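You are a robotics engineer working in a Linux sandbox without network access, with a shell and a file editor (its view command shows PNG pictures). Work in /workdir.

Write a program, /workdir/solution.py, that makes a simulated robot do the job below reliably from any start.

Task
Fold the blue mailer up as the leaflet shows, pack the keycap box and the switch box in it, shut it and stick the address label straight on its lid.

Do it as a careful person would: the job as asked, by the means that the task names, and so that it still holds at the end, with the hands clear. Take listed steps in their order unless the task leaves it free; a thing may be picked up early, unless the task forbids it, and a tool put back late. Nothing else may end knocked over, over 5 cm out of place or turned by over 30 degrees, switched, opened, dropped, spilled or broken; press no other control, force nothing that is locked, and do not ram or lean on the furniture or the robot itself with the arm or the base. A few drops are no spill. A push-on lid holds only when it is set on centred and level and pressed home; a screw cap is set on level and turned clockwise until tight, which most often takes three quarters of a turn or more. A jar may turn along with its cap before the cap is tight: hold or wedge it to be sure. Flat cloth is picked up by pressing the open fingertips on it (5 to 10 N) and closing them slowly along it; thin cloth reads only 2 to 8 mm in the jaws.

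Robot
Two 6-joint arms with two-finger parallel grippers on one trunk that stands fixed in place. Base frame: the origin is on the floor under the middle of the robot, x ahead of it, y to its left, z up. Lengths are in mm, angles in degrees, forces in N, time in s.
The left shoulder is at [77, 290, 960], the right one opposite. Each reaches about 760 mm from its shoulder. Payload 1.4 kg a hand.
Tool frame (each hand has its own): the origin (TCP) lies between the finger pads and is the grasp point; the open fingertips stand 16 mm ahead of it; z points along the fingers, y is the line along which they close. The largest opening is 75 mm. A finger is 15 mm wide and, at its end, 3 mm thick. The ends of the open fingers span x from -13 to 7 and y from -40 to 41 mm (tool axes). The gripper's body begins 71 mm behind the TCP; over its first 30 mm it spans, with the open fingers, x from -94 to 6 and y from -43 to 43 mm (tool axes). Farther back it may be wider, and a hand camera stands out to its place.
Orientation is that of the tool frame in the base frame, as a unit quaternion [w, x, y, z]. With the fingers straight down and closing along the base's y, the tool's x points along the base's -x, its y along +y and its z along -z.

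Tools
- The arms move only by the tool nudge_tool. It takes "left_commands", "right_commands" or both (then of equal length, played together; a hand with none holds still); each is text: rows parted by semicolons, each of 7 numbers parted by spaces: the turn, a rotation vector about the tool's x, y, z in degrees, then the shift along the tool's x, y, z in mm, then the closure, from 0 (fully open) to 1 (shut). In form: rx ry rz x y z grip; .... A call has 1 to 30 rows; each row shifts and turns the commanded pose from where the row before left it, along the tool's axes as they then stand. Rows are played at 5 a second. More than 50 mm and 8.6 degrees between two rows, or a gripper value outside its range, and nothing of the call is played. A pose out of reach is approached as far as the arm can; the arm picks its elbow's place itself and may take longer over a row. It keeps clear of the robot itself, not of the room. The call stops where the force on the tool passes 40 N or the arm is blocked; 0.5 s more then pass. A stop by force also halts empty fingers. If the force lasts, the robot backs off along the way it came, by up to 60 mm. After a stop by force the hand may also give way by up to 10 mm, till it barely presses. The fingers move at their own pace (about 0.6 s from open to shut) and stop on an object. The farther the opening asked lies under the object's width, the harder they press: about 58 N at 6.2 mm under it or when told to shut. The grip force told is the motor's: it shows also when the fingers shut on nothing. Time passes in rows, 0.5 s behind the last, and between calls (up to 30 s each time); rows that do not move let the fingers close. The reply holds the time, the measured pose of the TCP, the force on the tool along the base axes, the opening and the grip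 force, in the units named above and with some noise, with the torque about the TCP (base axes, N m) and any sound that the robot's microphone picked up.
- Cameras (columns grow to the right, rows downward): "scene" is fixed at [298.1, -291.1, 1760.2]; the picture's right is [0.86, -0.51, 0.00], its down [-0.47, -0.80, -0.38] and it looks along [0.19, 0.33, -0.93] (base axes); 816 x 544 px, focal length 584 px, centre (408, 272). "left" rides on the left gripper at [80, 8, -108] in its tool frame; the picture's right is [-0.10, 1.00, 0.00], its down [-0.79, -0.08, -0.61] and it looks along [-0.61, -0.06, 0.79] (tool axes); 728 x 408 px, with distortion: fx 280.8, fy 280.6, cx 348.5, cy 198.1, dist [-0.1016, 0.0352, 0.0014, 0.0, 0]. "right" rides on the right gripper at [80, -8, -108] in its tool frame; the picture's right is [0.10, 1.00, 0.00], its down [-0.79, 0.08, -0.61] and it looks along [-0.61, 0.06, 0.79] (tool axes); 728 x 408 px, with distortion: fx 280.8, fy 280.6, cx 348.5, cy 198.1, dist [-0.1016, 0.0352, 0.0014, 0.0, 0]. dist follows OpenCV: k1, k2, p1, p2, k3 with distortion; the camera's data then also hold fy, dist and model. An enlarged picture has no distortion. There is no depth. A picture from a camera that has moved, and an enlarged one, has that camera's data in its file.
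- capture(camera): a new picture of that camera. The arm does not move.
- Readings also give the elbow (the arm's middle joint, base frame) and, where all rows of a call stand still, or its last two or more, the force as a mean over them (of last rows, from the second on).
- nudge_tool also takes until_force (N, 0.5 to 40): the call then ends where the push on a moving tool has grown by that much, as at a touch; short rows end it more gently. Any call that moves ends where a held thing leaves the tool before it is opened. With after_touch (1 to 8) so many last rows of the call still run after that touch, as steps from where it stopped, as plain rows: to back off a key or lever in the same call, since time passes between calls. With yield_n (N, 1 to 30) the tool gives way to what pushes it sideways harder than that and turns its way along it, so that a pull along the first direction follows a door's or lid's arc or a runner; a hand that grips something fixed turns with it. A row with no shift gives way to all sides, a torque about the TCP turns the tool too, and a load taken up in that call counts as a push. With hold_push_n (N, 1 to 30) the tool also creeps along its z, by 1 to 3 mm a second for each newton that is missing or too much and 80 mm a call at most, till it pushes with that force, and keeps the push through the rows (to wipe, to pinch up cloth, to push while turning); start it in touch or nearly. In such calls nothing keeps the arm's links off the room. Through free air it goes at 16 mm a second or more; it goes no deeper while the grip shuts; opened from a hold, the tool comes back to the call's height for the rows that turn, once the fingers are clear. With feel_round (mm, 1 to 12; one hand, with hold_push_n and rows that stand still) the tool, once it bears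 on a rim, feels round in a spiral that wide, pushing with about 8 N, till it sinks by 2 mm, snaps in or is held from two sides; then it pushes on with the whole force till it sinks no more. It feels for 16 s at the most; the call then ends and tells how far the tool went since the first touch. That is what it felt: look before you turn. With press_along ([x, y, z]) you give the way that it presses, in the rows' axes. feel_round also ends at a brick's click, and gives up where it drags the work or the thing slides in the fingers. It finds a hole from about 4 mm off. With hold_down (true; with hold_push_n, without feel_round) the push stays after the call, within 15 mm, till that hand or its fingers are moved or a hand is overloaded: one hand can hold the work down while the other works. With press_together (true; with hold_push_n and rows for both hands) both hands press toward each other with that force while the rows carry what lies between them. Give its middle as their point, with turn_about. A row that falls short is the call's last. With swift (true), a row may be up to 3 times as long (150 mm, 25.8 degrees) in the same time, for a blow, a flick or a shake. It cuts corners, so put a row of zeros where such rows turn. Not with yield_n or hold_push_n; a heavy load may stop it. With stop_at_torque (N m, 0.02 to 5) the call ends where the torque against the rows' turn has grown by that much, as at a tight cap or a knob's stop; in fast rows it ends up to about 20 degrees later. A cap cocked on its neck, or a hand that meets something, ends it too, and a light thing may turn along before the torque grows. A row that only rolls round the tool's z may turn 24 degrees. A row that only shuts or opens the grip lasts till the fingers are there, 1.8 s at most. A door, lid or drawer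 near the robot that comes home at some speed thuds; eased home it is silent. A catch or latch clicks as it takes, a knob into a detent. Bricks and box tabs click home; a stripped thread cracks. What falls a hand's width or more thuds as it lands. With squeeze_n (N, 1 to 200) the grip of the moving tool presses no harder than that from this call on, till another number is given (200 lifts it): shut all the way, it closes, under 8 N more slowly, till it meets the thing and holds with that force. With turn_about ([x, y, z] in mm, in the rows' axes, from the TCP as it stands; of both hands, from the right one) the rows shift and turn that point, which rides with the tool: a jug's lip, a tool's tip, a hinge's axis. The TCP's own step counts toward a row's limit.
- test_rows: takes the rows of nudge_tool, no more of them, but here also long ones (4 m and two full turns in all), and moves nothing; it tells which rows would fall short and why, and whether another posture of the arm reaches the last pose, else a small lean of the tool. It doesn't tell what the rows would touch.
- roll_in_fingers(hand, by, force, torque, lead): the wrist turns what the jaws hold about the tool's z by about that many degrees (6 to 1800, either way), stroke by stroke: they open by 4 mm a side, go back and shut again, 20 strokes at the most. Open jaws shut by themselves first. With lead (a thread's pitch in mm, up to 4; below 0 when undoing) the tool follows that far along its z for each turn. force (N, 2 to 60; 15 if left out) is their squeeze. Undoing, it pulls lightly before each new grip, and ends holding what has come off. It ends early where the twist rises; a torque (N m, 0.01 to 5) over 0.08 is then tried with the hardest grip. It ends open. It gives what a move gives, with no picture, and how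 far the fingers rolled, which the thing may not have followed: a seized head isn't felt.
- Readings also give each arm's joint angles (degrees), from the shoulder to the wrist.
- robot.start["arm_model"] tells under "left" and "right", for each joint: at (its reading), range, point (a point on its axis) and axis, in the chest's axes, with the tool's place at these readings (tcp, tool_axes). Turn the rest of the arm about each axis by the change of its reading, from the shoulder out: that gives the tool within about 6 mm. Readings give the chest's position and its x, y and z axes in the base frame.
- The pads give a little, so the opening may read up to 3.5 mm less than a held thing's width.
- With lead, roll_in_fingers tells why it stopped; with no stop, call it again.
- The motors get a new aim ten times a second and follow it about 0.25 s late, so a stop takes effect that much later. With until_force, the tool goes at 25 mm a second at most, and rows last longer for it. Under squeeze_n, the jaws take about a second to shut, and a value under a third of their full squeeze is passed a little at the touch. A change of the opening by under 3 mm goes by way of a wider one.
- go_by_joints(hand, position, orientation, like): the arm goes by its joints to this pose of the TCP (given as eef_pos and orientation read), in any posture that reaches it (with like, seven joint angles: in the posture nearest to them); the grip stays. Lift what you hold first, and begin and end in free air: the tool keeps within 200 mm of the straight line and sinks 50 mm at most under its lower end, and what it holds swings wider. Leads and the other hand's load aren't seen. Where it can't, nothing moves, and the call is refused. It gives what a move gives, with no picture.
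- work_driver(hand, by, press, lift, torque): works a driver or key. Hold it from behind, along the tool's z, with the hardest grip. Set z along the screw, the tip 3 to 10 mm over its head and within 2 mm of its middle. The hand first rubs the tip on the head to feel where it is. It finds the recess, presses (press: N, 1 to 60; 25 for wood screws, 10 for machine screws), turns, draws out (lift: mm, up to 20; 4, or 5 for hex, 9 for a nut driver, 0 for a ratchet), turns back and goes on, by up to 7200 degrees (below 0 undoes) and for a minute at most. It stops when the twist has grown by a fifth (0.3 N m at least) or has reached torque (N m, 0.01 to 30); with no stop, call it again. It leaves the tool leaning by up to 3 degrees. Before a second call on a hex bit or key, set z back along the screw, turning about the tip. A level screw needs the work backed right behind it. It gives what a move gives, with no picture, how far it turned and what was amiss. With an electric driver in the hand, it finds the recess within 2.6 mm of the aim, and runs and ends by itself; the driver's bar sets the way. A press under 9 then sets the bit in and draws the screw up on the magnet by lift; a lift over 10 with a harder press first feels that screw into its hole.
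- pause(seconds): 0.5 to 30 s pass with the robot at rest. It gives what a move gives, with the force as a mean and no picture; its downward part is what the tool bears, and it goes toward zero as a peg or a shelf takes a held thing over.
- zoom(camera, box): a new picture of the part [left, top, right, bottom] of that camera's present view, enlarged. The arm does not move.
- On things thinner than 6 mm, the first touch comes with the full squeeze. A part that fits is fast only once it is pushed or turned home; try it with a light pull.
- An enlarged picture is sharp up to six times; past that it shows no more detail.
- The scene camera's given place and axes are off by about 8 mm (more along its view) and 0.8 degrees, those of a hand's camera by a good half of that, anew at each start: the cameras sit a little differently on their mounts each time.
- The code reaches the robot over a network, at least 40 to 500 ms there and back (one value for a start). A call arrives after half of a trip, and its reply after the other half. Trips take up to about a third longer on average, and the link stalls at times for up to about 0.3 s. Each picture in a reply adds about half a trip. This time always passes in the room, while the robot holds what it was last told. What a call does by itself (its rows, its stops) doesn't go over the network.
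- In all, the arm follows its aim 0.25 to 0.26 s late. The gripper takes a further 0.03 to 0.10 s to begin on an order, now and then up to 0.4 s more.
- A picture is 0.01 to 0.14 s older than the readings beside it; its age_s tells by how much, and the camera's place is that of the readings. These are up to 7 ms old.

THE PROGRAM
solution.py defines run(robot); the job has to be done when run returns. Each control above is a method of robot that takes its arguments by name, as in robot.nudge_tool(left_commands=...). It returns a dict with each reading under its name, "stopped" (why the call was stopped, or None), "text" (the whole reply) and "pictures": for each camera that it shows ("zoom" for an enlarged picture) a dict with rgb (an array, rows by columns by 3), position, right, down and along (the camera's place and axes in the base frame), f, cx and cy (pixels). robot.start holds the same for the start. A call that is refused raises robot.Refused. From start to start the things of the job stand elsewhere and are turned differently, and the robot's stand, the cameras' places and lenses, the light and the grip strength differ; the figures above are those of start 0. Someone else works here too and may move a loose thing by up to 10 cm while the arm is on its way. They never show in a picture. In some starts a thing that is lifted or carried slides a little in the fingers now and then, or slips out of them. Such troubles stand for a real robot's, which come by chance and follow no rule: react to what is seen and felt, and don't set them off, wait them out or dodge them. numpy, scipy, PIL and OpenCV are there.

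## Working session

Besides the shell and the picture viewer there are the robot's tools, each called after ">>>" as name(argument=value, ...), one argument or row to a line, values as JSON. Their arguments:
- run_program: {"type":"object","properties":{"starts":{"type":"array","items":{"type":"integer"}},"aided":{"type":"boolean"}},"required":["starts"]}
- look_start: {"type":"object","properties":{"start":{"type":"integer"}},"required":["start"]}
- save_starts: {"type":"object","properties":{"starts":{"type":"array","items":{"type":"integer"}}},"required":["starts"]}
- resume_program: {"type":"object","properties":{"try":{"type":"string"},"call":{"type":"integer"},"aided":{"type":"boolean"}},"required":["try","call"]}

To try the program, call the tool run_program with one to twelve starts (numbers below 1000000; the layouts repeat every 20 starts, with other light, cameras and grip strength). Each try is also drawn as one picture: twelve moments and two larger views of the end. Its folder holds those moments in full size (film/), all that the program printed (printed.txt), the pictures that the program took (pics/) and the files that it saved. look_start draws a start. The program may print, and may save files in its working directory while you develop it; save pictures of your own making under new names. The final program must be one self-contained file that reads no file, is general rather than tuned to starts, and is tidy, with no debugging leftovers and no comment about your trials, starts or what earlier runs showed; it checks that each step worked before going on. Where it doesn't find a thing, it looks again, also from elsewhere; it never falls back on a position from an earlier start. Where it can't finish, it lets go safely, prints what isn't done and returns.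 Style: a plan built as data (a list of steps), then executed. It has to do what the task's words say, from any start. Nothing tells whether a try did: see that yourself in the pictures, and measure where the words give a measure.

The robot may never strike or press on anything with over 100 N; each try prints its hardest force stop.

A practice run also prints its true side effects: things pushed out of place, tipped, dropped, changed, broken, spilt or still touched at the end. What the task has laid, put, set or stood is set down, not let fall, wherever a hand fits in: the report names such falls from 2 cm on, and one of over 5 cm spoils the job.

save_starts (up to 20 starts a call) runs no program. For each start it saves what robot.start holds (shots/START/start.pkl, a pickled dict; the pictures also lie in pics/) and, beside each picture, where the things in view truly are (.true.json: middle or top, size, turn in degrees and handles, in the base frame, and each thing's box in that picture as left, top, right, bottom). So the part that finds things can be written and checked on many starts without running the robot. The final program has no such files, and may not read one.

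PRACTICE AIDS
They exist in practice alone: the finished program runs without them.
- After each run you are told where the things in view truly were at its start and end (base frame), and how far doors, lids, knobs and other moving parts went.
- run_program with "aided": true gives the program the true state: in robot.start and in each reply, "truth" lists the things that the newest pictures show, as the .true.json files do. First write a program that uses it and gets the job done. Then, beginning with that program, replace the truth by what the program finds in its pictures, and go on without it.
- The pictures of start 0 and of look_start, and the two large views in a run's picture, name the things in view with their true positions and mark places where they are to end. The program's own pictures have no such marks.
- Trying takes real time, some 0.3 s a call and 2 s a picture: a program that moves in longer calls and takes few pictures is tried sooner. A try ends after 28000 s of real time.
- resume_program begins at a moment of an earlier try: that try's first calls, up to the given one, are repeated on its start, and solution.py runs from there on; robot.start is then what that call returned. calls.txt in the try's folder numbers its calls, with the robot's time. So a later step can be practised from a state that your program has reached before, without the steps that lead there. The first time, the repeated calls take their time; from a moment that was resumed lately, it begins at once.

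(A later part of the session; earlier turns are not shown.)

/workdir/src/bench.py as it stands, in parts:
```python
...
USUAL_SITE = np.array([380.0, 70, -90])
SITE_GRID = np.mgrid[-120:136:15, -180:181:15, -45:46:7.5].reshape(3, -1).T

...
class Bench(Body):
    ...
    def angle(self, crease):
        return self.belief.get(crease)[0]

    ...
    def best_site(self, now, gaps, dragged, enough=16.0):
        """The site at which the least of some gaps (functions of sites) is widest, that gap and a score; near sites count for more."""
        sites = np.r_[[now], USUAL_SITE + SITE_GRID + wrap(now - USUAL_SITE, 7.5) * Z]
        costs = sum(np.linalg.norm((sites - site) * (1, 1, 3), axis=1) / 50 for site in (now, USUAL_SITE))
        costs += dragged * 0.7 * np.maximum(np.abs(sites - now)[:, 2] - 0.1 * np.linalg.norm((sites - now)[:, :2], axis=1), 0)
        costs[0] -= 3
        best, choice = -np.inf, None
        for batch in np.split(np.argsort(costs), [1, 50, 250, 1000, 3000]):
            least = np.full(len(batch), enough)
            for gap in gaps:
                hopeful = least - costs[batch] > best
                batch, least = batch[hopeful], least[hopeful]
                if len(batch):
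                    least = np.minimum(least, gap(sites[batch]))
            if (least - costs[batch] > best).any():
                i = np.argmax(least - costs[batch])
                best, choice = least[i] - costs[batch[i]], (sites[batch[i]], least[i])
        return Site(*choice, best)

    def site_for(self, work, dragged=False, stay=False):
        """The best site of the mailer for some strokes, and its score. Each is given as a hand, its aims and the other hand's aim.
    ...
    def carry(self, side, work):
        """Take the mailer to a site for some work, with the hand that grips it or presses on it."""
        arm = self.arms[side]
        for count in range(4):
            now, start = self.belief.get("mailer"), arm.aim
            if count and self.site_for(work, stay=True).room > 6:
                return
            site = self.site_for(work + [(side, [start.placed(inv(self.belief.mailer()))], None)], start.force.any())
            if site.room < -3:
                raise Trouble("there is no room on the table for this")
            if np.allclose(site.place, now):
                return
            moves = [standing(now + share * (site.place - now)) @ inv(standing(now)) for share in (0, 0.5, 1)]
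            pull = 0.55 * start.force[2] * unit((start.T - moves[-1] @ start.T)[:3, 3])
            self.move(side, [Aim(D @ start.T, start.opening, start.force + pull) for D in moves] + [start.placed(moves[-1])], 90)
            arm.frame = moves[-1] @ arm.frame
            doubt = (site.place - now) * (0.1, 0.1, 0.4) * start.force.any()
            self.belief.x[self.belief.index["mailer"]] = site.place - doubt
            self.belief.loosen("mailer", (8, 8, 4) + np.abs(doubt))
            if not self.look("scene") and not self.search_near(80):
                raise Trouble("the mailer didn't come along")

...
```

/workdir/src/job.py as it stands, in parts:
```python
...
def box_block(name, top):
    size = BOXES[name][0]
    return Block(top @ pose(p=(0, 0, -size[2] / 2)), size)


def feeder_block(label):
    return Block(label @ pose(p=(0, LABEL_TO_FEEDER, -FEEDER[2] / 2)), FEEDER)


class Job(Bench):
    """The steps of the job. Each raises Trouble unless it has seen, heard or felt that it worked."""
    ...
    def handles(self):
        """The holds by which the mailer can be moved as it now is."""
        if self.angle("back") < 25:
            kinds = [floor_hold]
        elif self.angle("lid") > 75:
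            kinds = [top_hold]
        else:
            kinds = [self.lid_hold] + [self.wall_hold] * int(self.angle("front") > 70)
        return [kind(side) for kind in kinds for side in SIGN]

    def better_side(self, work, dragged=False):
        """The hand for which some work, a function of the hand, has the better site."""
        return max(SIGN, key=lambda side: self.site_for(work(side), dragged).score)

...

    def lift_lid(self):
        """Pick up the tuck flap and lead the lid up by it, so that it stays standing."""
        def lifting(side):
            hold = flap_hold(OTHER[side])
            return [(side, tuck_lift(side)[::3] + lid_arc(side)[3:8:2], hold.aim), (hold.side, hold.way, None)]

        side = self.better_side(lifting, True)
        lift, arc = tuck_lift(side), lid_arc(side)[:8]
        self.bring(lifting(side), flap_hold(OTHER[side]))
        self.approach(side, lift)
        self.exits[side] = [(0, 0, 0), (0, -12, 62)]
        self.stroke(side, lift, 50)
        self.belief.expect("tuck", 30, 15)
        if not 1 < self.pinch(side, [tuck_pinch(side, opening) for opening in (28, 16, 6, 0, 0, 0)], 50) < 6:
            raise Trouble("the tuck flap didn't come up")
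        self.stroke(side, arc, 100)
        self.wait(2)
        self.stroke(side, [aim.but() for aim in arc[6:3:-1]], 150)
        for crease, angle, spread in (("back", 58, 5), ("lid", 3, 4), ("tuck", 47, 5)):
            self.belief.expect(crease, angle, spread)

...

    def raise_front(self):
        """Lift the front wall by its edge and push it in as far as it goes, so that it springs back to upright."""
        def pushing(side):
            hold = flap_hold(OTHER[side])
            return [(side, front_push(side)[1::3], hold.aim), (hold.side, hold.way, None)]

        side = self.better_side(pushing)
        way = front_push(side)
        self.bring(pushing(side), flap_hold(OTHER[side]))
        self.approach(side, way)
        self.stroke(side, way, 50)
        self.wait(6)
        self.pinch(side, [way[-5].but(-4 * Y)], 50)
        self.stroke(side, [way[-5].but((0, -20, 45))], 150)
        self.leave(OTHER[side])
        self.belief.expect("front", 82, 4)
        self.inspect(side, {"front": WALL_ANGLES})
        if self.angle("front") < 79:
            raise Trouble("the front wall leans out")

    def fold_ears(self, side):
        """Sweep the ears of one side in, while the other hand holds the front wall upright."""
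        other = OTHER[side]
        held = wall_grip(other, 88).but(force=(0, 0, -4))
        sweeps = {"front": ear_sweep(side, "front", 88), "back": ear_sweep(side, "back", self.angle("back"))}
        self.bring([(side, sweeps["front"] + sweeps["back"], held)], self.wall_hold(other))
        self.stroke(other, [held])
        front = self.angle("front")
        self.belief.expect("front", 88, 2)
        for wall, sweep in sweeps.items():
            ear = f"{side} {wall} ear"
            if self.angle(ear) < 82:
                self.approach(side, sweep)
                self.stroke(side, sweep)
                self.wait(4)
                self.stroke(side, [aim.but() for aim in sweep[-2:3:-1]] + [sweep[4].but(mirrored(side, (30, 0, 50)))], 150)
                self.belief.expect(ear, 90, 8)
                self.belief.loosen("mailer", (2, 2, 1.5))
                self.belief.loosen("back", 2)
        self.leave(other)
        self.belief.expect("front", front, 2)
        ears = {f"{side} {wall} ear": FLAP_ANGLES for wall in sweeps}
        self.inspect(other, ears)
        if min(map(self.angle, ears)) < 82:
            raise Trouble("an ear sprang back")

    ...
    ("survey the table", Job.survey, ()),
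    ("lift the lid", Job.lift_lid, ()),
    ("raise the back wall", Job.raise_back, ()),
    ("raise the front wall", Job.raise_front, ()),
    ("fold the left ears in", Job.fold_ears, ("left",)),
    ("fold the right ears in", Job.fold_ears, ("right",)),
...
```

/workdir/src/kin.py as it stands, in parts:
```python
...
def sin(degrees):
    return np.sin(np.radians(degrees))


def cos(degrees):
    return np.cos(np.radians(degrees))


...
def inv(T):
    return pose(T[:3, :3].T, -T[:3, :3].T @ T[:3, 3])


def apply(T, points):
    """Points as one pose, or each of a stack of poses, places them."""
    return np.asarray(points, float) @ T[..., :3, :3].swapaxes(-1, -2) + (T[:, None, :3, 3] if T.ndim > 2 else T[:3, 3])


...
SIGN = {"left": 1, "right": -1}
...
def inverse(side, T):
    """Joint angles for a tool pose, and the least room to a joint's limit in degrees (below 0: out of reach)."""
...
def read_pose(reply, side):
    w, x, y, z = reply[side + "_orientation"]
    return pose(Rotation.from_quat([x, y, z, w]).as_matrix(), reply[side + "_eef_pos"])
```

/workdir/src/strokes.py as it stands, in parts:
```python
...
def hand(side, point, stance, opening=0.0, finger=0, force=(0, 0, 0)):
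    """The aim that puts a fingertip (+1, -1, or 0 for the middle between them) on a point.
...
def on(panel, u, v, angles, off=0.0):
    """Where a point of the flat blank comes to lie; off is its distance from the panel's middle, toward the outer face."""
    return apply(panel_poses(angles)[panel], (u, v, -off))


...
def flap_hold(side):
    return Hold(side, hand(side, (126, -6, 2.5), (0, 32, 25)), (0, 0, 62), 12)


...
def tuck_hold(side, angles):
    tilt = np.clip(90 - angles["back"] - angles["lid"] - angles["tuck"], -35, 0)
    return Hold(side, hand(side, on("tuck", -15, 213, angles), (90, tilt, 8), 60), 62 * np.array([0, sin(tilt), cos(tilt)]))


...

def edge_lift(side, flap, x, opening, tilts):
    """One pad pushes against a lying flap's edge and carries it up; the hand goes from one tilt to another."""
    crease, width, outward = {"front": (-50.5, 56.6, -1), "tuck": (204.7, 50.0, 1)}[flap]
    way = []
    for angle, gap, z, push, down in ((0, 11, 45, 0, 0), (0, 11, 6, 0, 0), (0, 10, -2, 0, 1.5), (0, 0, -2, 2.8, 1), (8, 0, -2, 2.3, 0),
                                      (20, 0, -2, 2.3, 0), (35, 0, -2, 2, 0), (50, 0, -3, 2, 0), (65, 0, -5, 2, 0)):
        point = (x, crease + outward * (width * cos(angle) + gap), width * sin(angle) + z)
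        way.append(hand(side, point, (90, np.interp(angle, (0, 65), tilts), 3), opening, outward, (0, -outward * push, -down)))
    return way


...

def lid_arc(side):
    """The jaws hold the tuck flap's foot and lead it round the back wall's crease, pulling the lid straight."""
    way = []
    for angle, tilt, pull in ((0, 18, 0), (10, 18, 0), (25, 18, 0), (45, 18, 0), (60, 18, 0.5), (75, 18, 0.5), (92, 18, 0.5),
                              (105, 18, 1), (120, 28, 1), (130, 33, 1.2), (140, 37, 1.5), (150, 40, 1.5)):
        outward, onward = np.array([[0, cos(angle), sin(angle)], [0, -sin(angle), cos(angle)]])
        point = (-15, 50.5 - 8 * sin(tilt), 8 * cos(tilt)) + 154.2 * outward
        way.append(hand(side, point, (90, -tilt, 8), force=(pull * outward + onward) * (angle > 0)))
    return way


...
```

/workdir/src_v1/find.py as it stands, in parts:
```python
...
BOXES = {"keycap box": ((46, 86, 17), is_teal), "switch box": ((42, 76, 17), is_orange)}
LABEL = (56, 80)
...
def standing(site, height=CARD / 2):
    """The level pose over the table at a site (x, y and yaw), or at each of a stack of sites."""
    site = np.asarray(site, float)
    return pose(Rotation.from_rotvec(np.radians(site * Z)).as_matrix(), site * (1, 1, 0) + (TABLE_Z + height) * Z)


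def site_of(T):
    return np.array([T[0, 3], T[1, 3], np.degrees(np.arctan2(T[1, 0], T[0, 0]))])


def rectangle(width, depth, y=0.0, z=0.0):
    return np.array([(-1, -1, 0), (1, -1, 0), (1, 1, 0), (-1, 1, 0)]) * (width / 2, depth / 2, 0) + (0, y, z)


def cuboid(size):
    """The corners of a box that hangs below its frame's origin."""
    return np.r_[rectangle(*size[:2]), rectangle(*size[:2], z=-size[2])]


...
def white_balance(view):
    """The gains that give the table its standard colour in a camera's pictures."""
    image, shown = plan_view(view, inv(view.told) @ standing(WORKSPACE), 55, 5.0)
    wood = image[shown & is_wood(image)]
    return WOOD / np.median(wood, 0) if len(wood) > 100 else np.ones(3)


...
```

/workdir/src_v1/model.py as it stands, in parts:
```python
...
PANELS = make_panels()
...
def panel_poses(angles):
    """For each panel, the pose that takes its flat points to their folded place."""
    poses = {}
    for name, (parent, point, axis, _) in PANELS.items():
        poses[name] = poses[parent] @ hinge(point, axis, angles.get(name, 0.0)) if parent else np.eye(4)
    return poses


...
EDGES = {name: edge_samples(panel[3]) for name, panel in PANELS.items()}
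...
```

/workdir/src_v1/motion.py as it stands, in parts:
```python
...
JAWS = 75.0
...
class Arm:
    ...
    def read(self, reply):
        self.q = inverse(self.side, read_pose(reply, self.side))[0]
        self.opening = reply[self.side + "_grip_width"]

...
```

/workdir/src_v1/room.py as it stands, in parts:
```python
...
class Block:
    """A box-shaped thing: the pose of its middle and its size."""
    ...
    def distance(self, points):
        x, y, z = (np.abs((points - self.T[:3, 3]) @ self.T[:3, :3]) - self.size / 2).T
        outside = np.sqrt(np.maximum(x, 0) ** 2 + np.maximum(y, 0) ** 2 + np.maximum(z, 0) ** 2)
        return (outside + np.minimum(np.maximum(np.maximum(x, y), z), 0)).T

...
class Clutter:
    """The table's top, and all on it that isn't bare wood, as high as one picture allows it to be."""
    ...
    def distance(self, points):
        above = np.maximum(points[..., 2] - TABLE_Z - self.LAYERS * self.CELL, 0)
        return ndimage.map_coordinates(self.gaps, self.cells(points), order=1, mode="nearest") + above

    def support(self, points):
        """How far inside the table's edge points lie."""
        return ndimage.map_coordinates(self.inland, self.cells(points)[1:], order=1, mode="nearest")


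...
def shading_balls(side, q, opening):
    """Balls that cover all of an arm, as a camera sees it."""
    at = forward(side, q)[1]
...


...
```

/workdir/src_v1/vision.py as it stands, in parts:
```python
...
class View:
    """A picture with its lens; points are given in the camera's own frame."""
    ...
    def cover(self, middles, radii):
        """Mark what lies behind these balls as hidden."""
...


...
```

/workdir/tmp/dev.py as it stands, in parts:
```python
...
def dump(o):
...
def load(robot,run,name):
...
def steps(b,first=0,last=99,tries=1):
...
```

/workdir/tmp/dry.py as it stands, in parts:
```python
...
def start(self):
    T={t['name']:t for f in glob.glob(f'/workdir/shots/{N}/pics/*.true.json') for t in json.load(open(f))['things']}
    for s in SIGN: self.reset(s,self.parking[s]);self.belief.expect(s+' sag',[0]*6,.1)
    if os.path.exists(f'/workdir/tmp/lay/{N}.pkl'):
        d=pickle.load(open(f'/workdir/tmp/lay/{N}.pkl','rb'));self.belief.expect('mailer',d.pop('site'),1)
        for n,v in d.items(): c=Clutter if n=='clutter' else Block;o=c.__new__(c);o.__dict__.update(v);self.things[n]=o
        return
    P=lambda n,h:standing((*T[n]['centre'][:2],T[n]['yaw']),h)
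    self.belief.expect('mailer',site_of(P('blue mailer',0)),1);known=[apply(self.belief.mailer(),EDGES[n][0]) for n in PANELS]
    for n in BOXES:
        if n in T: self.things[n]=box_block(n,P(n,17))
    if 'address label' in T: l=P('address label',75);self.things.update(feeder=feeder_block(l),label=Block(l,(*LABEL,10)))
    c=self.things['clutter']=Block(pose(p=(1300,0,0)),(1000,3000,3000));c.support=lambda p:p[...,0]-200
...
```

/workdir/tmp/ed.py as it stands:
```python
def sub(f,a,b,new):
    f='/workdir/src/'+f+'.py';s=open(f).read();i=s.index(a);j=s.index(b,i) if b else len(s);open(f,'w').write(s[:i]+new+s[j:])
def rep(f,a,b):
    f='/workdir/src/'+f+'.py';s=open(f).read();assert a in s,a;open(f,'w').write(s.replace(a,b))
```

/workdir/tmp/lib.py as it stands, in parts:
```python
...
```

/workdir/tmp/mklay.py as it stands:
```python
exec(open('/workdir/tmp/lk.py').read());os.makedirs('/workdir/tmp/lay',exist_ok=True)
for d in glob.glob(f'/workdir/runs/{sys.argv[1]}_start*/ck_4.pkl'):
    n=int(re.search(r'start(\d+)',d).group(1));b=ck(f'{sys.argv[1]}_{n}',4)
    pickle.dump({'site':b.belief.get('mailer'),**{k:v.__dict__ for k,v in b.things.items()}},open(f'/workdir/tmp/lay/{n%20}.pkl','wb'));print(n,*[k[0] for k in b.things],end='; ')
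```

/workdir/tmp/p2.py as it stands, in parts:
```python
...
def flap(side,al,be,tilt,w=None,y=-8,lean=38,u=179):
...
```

View /workdir/tmp/a.png

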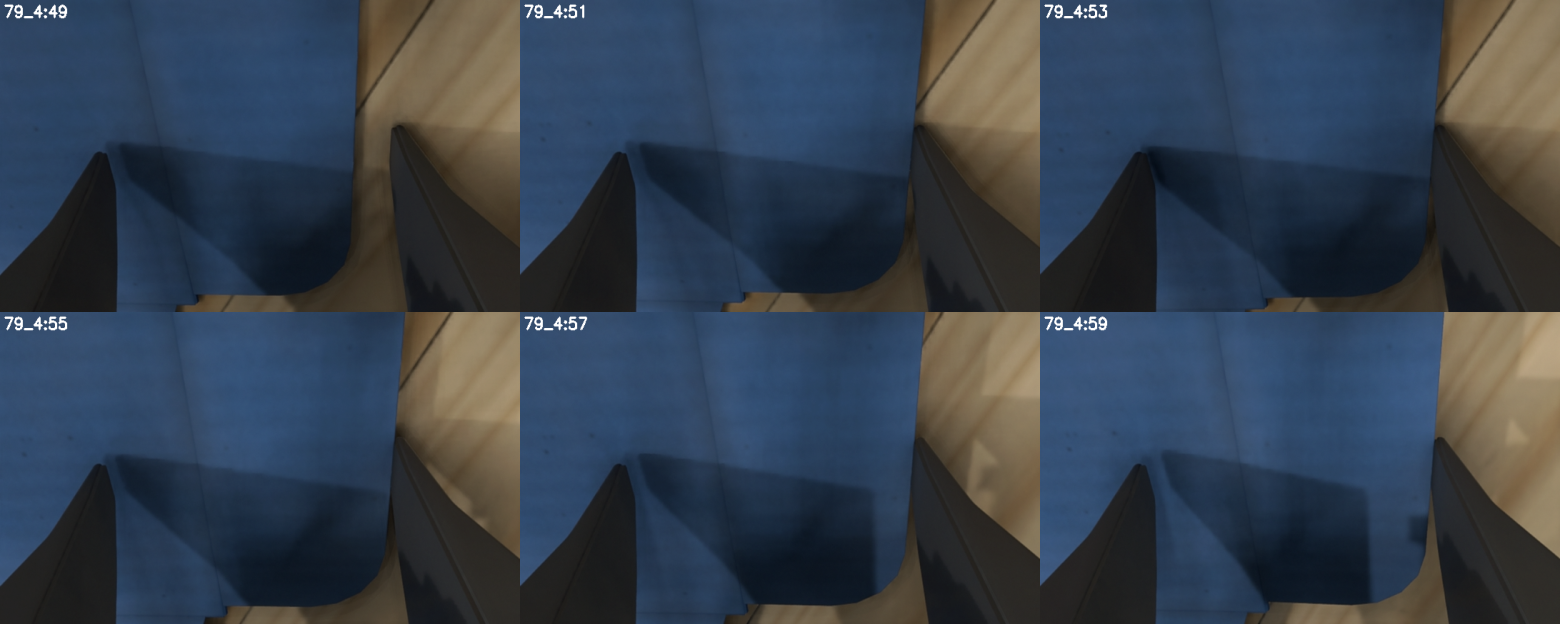

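```bash
cd /workdir && cat > tmp/t.py <<'E'
exec(open('/workdir/tmp/ed.py').read())
sub('strokes','def edge_lift','def lid_arc','''def edge_lift(side, flap, x, opening, states):
    """One pad comes down beside a lying flap, pushes against its edge and carries it up; a state is its angle, the tilt and the push."""
    crease, width, outward = {"front": (-50.5, 56.6, -1), "tuck": (204.7, 50.0, 1)}[flap]

    def aim(angle, tilt, push, gap=0.0, z=-2.0, down=0.0):
        point = (x, crease + outward * (width * cos(angle) + gap), width * sin(angle) + z - angle / 25)
        return hand(side, point, (90, tilt, 3), opening, outward, (0, -outward * push, -down))

    _, tilt, push = states[0]
    landing = [aim(0, tilt, 0, 11, 45), aim(0, tilt, 0, 11, 6), aim(0, tilt, 0, 10, down=2), aim(0, tilt, push + 0.5, down=1.5)]
    return landing + [aim(*state) for state in states]


def front_push(side):
    lift = edge_lift(side, "front", -22, 44, [(8, -10, 2.5), (20, -10, 2.5), (35, -11, 2), (50, -12, 2), (65, -13, 2)])
    return lift + [hand(side, on("front", -22, -94, {"front": angle}, 1.5), (90, -8 - angle / 10, angle / 4 - 14), 24, -1,
                        force * np.array([0, sin(angle), cos(angle)])) for angle, force in ((80, 2), (95, 2), (115, 2), (135, 2), (155, 4.5))]


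def tuck_pinch(side, opening):
    return hand(side, (-28, 205, 10), (90, -4, 5), opening, 1, (0, -2, 0))


def tuck_lift(side):
    """The second fingertip stays low, so that the lid doesn't come up with the flap."""
    states = [(0, 5, 2.8), (12, -2, 2.8), (25, -9, 2.8), (40, -16, 2.8), (60, -23, 3), (80, -26, 3), (95, -26, 3)]
    return edge_lift(side, "tuck", -28, JAWS, states) + [tuck_pinch(side, 50)]


''')
rep('strokes','point = (-15, 50.5','point = (-28, 50.5');rep('strokes','on("tuck", -15, 213','on("tuck", -28, 213')
rep('strokes','(126, -6, 2.5), (0, 32, 25)','(120, -6, 2.5), (0, 32, 25)')
rep('job','(28, 16, 6, 0, 0, 0)','(36, 22, 10, 0, 0, 0)')
rep('job','    ("raise the front wall", Job.raise_front, ()),\n','')
rep('job','    ("lift the lid"','    ("raise the front wall", Job.raise_front, ()),\n    ("lift the lid"')
sub('job','        if self.angle("back") < 25:','        return [kind','''        kinds = [self.wall_hold] * int(self.angle("front") > 70) + [self.lid_hold] * int(self.angle("back") > 70) or [floor_hold]
        if self.angle("lid") > 75:
            kinds = [top_hold]
''')
rep('job','side = self.better_side(lifting, True)','side = self.better_side(lifting)')
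rep('job','def better_side(self, work, dragged=False)','def better_side(self, work)')
rep('job','self.site_for(work(side), dragged).score','self.site_for(work(side), self.handles()[0].force > 0).score')
rep('bench','''0.7 * np.maximum(np.abs(sites - now)[:, 2] - 0.1 * np.linalg.norm((sites - now)[:, :2], axis=1), 0)''','''10 * np.abs(sites - now)[:, 2]''')
rep('bench','''            doubt = (site.place - now) * (0.1, 0.1, 0.4) * start.force.any()''','''            doubt = 0.15 * (site.place - now) * start.force.any()''')
rep('bench','-45:46:7.5]','-45:46:7.5]')
s=open('/workdir/src/job.py').read();i,j,k=s.index('    def lift_lid'),s.index('    def raise_front'),s.index('    def fold_ears');open('/workdir/src/job.py','w').write(s[:i]+s[j:k]+s[i:j]+s[k:])
E
python3 tmp/t.py; python3 tmp/mklay.py 077; echo; TO=6 ./dry 0 1 2 3 4 5 6 7 8 9 10| grep -v ': $' | sed 's/ cpu.*//'
cat > tmp/r.py <<'E'

def run(robot):
    b=load(robot,'077_start4',4);steps(b,4,6)
E
./mk tmp/r.py
```

```text
2 k s f l c; 4 k s f l c; 10 k s f l c; 0 k s f l c; 
0
   raise the front wall: [455, 100, -121]:10 [380, 55, -121]:-0:card-feed,0.2arm,0.2jfar
   lift the lid: [365, 115, -46]:-13:0.0jfar,edge [365, -110, -136]:-23:edge,0.1labe,0.2labe TROUBLE there is no room on the table for this @[129, 89]
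   raise the back wall: [440, 130, -106]:16 [380, 10, -98]:4:card-clut,card-feed,0.3trunk TROUBLE the left hand can't get there @[151]
1
   raise the front wall: [365, 130, -97]:-19:1.1trunk [335, 100, -97]:-3:0.2arm,card-feed,0.0trunk TROUBLE there is no room on the table for this @[109, 89]
   lift the lid: [335, 235, -97]:-27:1.1trunk,0.0jfar [305, -110, -97]:-32:1.1trunk,0.0jfar [335, 235, -97]:-27:1.1trunk,2.1trunk,0.0jfar TROUBLE there is no room on the table for this @[129, 89]
   raise the back wall: [515, 130, -97]:-18:0.0jfar [350, 70, -97]:-26:0.3trunk [350, 130, -82]:-19:0.3trunk,2.0clut,2.0jfar TROUBLE there is no room on the table for this @[155]
2
   raise the front wall: [320, 115, -79]:-19:1.1labe,1.1feed [425, 100, -79]:-18: [320, 115, -79]:-19:1.1labe,2.1labe,1.1feed,2.1feed TROUBLE there is no room on the table for this @[109, 89]
   lift the lid: [260, 235, -79]:-35:1.1trunk,1.0trunk [305, -95, -79]:-52:1.0trunk,0.0jfar,1.1trunk [260, 235, -79]:-35:1.1trunk,2.1trunk,1.0trunk,2.0trunk TROUBLE there is no room on the table for this @[129, 89]
   raise the back wall: [455, 130, -79]:-18: [380, 55, -79]:-26: [305, 145, -56]:-27:0.3trunk,2.0clut TROUBLE there is no room on the table for this @[155]
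3
   raise the front wall: [335, 85, -64]:2:0.2arm,0.0trunk,0.1arm [410, 70, -64]:-16:1.1trunk [342, 88, -64]:2:0.2arm,card-keyc,0.1arm !l111[41, 26, 41, 1]
   lift the lid: [290, 85, -57]:16 [260, 85, -124]:-16:0.0jfar
4
   raise the front wall: [327, -39, -59]:-4:0.0trunk,1.1labe [470, 70, -59]:-24: [327, -39, -59]:-4:0.0trunk,1.1labe,2.1labe TROUBLE there is no room on the table for this @[109, 89]
   lift the lid: [290, 25, -59]:11 [290, -65, -59]:-63:1.0trunk,0.0jfar,1.1trunk
5
   raise the front wall: [365, -80, -67]:-1:edge,0.2arm,0.2jfar [440, -65, -67]:15
   lift the lid: [365, 25, -45]:-25:0.0jfar,edge [365, -80, -135]:-19:edge,0.1feed,0.0jfar TROUBLE there is no room on the table for this @[129, 89]
   raise the back wall: [395, 10, -82]:16 [439, -68, -67]:16 TROUBLE the right hand can't get there @[151]
6
   raise the front wall: [335, 115, -69]:5:0.0trunk,card-swit,0.2arm [395, 85, -69]:-26:1.1trunk [334, 115, -69]:4:0.0trunk,card-swit,0.2arm
   lift the lid: [290, 100, -61]:16 [305, -5, -136]:-18:0.1labe,0.1swit,0.2swit,0.1feed
7
   raise the front wall: [365, 160, -94]:-8:1.1trunk [339, 114, -94]:-3:0.2arm,1.1trunk [339, 114, -94]:-3:0.2arm,1.1trunk,2.1trunk !r110[14, 20, 84, 5] !r111[24, 20, 110, -3]
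   lift the lid: [290, 175, -56]:16 [290, 55, -124]:-26:0.0jfar
8
   raise the front wall: [425, 25, -127]:-18:1.1trunk [365, 55, -127]:-8:0.0jfar,0.2jfar TROUBLE there is no room on the table for this @[109, 89]
   lift the lid: [380, 250, -127]:-27:0.0jfar,1.0trunk [275, 70, -127]:3:0.0jfar,0.6arm,0.6j4,card-feed [275, 70, -127]:3:0.0jfar,0.6arm,3.1trunk,4.0trunk [275, 70, -127]:-3:4.0trunk,0.0jfar,0.6arm [277, 71, -127]:-3:4.0
   raise the back wall: [380, 25, -120]:-2:2.0jfar,0.3trunk,0.0jfar !r155[1, 163, 69, 210] !r158[10, 26, 93, -1] !r161[15, 54, 145, -1] !r162[-12, 193, 133, 44] !r110[2, 81, 150, 39]
9
   raise the front wall: [335, 25, -78]:-3:1.1feed [410, 115, -78]:-12:1.1clut [335, 25, -78]:-3:1.1feed,2.1feed TROUBLE there is no room on the table for this @[109, 89]
   lift the lid: [305, 100, -78]:-26:0.0jfar [320, -110, -78]:-54:0.0jfar TROUBLE there is no room on the table for this @[129, 89]
   raise the back wall: [410, 115, -78]:-12: [440, -5, -78]:-23:0.0jfar TROUBLE the left hand can't get there @[151]
10
   raise the front wall: [365, 85, -88]:7:1.1trunk,1.1labe [380, 70, -88]:9:card-swit,0.2arm,0.1arm,0.0arm
   lift the lid: [290, 100, -66]:13 [260, 85, -126]:-17:edge
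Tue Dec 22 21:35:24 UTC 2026
```

>>> resume_program(
  try="077_start4",
  call=31,
  aided=true,
)

```text
start 4: the program ran to its end; ended at 104 s after 28 calls; force stops 0; side effects: none; picture: runs/080_start4/film.png
truly, at the start (base frame, mm): blue mailer middle [325.0, -43.0, 741.0], turned -59.0 degrees; keycap box middle [476.0, 233.0, 748.0], turned -90.0 degrees; blue mailer inside top [329.0, -41.0, 743.0], turned -59.0 degrees; switch box middle [267.0, -240.0, 748.0], turned -54.0 degrees; address label middle [514.0, -192.0, 815.0], turned -79.0 degrees; blue mailer left outer wall middle [269.0, 50.0, 741.0], turned to -0.0 degrees (shut 90.0, open 0.0); blue mailer left wall top middle [253.0, 78.0, 741.0], turned to -0.0 degrees (shut 90.0, open 0.0); blue mailer right front ear middle [310.0, -168.0, 741.0], turned to -0.0 degrees (shut 90.0, open 0.0); blue mailer left inner wall middle [237.0, 104.0, 741.0], turned to -0.0 degrees (shut 90.0, open 0.0); blue mailer left front ear middle [208.0, 2.0, 741.0], turned to -0.0 degrees (shut 90.0, open 0.0); blue mailer left back ear middle [341.0, 82.0, 741.0], turned to 0.0 degrees (shut 90.0, open 0.0); blue mailer right wall top middle [398.0, -164.0, 741.0], turned to -0.0 degrees (shut 90.0, open 0.0); blue mailer right inner wall middle [414.0, -190.0, 741.0], turned to -0.0 degrees (shut 90.0, open 0.0); blue mailer right outer wall middle [381.0, -136.0, 741.0], turned to -0.0 degrees (shut 90.0, open 0.0); blue mailer front wall middle [258.0, -83.0, 741.0], turned to 0.0 degrees (shut 90.0, open 0.0); blue mailer back wall middle [393.0, -2.0, 741.0], turned to -0.0 degrees (shut 90.0, open 0.0)
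truly, at the end (base frame, mm): blue mailer middle [343.0, 21.0, 742.0], turned -63.0 degrees; keycap box middle [476.0, 233.0, 748.0], turned -90.0 degrees; blue mailer inside top [347.0, 23.0, 743.0], turned -63.0 degrees; switch box middle [267.0, -240.0, 748.0], turned -54.0 degrees; address label middle [514.0, -192.0, 815.0], turned -79.0 degrees; yellow plug middle [295.0, 388.0, 748.0], turned 90.0 degrees; red plug middle [343.0, 364.0, 748.0], turned 90.0 degrees; green plug middle [247.0, 388.0, 748.0], turned 90.0 degrees; blue plug middle [391.0, 364.0, 748.0], turned 90.0 degrees; blue mailer left inner wall middle [265.0, 174.0, 742.0], turned to -0.0 degrees (shut 90.0, open 0.0); blue mailer left wall top middle [279.0, 146.0, 742.0], turned to -0.0 degrees (shut 90.0, open 0.0); blue mailer left back ear middle [367.0, 144.0, 742.0], turned to 0.1 degrees (shut 90.0, open 0.0); blue mailer left lid wing middle [442.0, 172.0, 742.0], turned to 0.1 degrees (shut 90.0, open 0.0); blue mailer left outer wall middle [293.0, 118.0, 742.0], turned to 0.0 degrees (shut 90.0, open 0.0); blue mailer left front ear middle [229.0, 74.0, 742.0], turned to 0.0 degrees (shut 90.0, open 0.0); blue mailer lid middle [482.0, 92.0, 741.0], turned to 0.0 degrees (shut 90.0, open 0.0)
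truly, parts that move: blue mailer left outer wall turns from 90 (shut) to 0 (open) degrees: -0 at the start, -0 to -0 on the way, 0 at the end; blue mailer left wall top turns from 90 (shut) to 0 (open) degrees: -0 at the start, -0 to -0 on the way, -0 at the end; blue mailer right front ear turns from 90 (shut) to 0 (open) degrees: -0 at the start, -0 to -0 on the way, 0 at the end; blue mailer left inner wall turns from 90 (shut) to 0 (open) degrees: -0 at the start, -0 to -0 on the way, -0 at the end; blue mailer left front ear turns from 90 (shut) to 0 (open) degrees: -0 at the start, -0 to -0 on the way, 0 at the end; blue mailer left back ear turns from 90 (shut) to 0 (open) degrees: 0 at the start, 0 to 0.1 on the way, 0.1 at the end; blue mailer right wall top turns from 90 (shut) to 0 (open) degrees: -0 at the start, -0 to 0.3 on the way, 0.3 at the end; blue mailer right inner wall turns from 90 (shut) to 0 (open) degrees: -0 at the start, -0 to -0 on the way, 0 at the end
```

```bash
cd /workdir && ./show 4
```

```text
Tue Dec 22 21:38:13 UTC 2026
=== runs/080_start4
## 4 raise the front wall call 31 t 0 cpu 0
  33 l 113/128 327,-39,-59 err 2,4,0 
   site 335,25,-59 -2
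  36 s 221/271 333,-1,-60 err 1,4,-0 
   site 335,25,-60 -2
  38 s 221/275 332,14,-61 err 2,3,-0 
   site 335,25,-61 -2
  40 s 228/280 333,22,-62 err 2,4,0 
   site 350,25,-62 -1
  42 s 226/277 342,24,-62 err 1,4,0 
  45 r 136/167 343,24,-62 err 2,4,0 
  48 l 108/109 342,24,-62 err 1,4,0 
     left pinch 52 aim 22,-52,46 is 26,-54,48 lag [-0.1  1.  -0.3  0.9 -0.6  0.5] w 23.8 F -2,5,-1
  55 l UNSEEN 93/188 342,24,-62 err -1,3,1 front=82/0
  58 s 222/409 344,25,-63 err 1,4,0 front=0/-0
TROUBLE 4 Trouble('the front wall leans out') ['raise_front:raise Trouble("the front wall leans out"']
  59 peek failed 344,25,-63 err 1,4,0 
```

```bash
cd /workdir && cat > tmp/plan.py <<'E'
exec(open('/workdir/tmp/lk.py').read());import json
def layout(N):
    d=pickle.load(open(f'/workdir/tmp/lay/{N}.pkl','rb'));site=d.pop('site');th={}
    for n,v in d.items(): c=Clutter if n=='clutter' else Block;o=c.__new__(c);o.__dict__.update(v);th[n]=o
    return site,th
def plan_pic(site,th,label='',angles={}):
    k=2.5;X_,Y_=np.mgrid[780:60:-k,470:-470:-k];P=np.stack([X_,Y_,0*X_+745],-1)
    im=np.full(P.shape,90,np.uint8);c=th['clutter'];im[c.support(P)>0]=(150,190,215)
    for z,col in((745,(140,140,140)),(780,(60,60,160)),(850,(20,20,90))): P[...,2]=z;im[c.distance(P)<0]=col
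    px=lambda p:np.int32(np.c_[(470-p[:,1])/k,(780-p[:,0])/k])
    for n,t in th.items():
        if n!='clutter': cv2.fillConvexPoly(im,px(apply(t.T,rectangle(*t.size[:2]))),{'k':(150,150,0),'s':(0,120,255),'f':(30,30,30),'l':(255,255,255)}[n[0]])
    for n,Q in panel_poses(angles).items(): cv2.polylines(im,[px(apply(standing(site)@Q,[(x,y,0) for x,y in PANELS[n][3]]))],True,(200,60,0))
    cv2.line(im,*px(np.array([[161,400],[161,-400]])),(0,0,255));cv2.putText(im,str(label),(4,280),0,.6,(255,255,255),2)
    return im
if sys.argv[0].endswith('plan.py'):
    for N in range(20):
        if not os.path.exists(f'/workdir/tmp/lay/{N}.pkl'):
            st=pickle.load(open(f'/workdir/shots/{N}/start.pkl','rb'));T={t['name']:t for f in glob.glob(f'/workdir/shots/{N}/pics/*.true.json') for t in json.load(open(f))['things']}
            v=View('scene',st['pictures']['scene']);v=View('scene',st['pictures']['scene'],None,white_balance(v))
            for s in SIGN: b=shading_balls(s,inverse(s,read_pose(st,s))[0],75);v.cover(apply(inv(v.told),b[:,:3]),b[:,3]+12)
            P=lambda n,h:standing((*T[n]['centre'][:2],T[n]['yaw']),h);th={n:box_block(n,P(n,17)) for n in BOXES if n in T};M=P('blue mailer',1.45)
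            if 'address label' in T: l=P('address label',75);th.update(feeder=feeder_block(l),label=Block(l,(*LABEL,10)))
            known=[np.concatenate([p+d for d in np.r_[np.eye(3),-np.eye(3)]*16]) for p in [apply(M,EDGES[n][0]) for n in PANELS]+[apply(t.T,cuboid(t.size)+(0,0,t.size[2]/2)) for t in th.values()]]
            th['clutter']=Clutter(v,v.told,known);pickle.dump({'site':site_of(M),**{k:t.__dict__ for k,t in th.items()}},open(f'/workdir/tmp/lay/{N}.pkl','wb'))
    ims=[plan_pic(*layout(N),N) for N in range(20)];cv2.imwrite('/workdir/tmp/a.png',np.vstack([np.hstack(ims[i:i+5]) for i in range(0,20,5)]))
E
python3 tmp/plan.py
```

```text
(no output)
```

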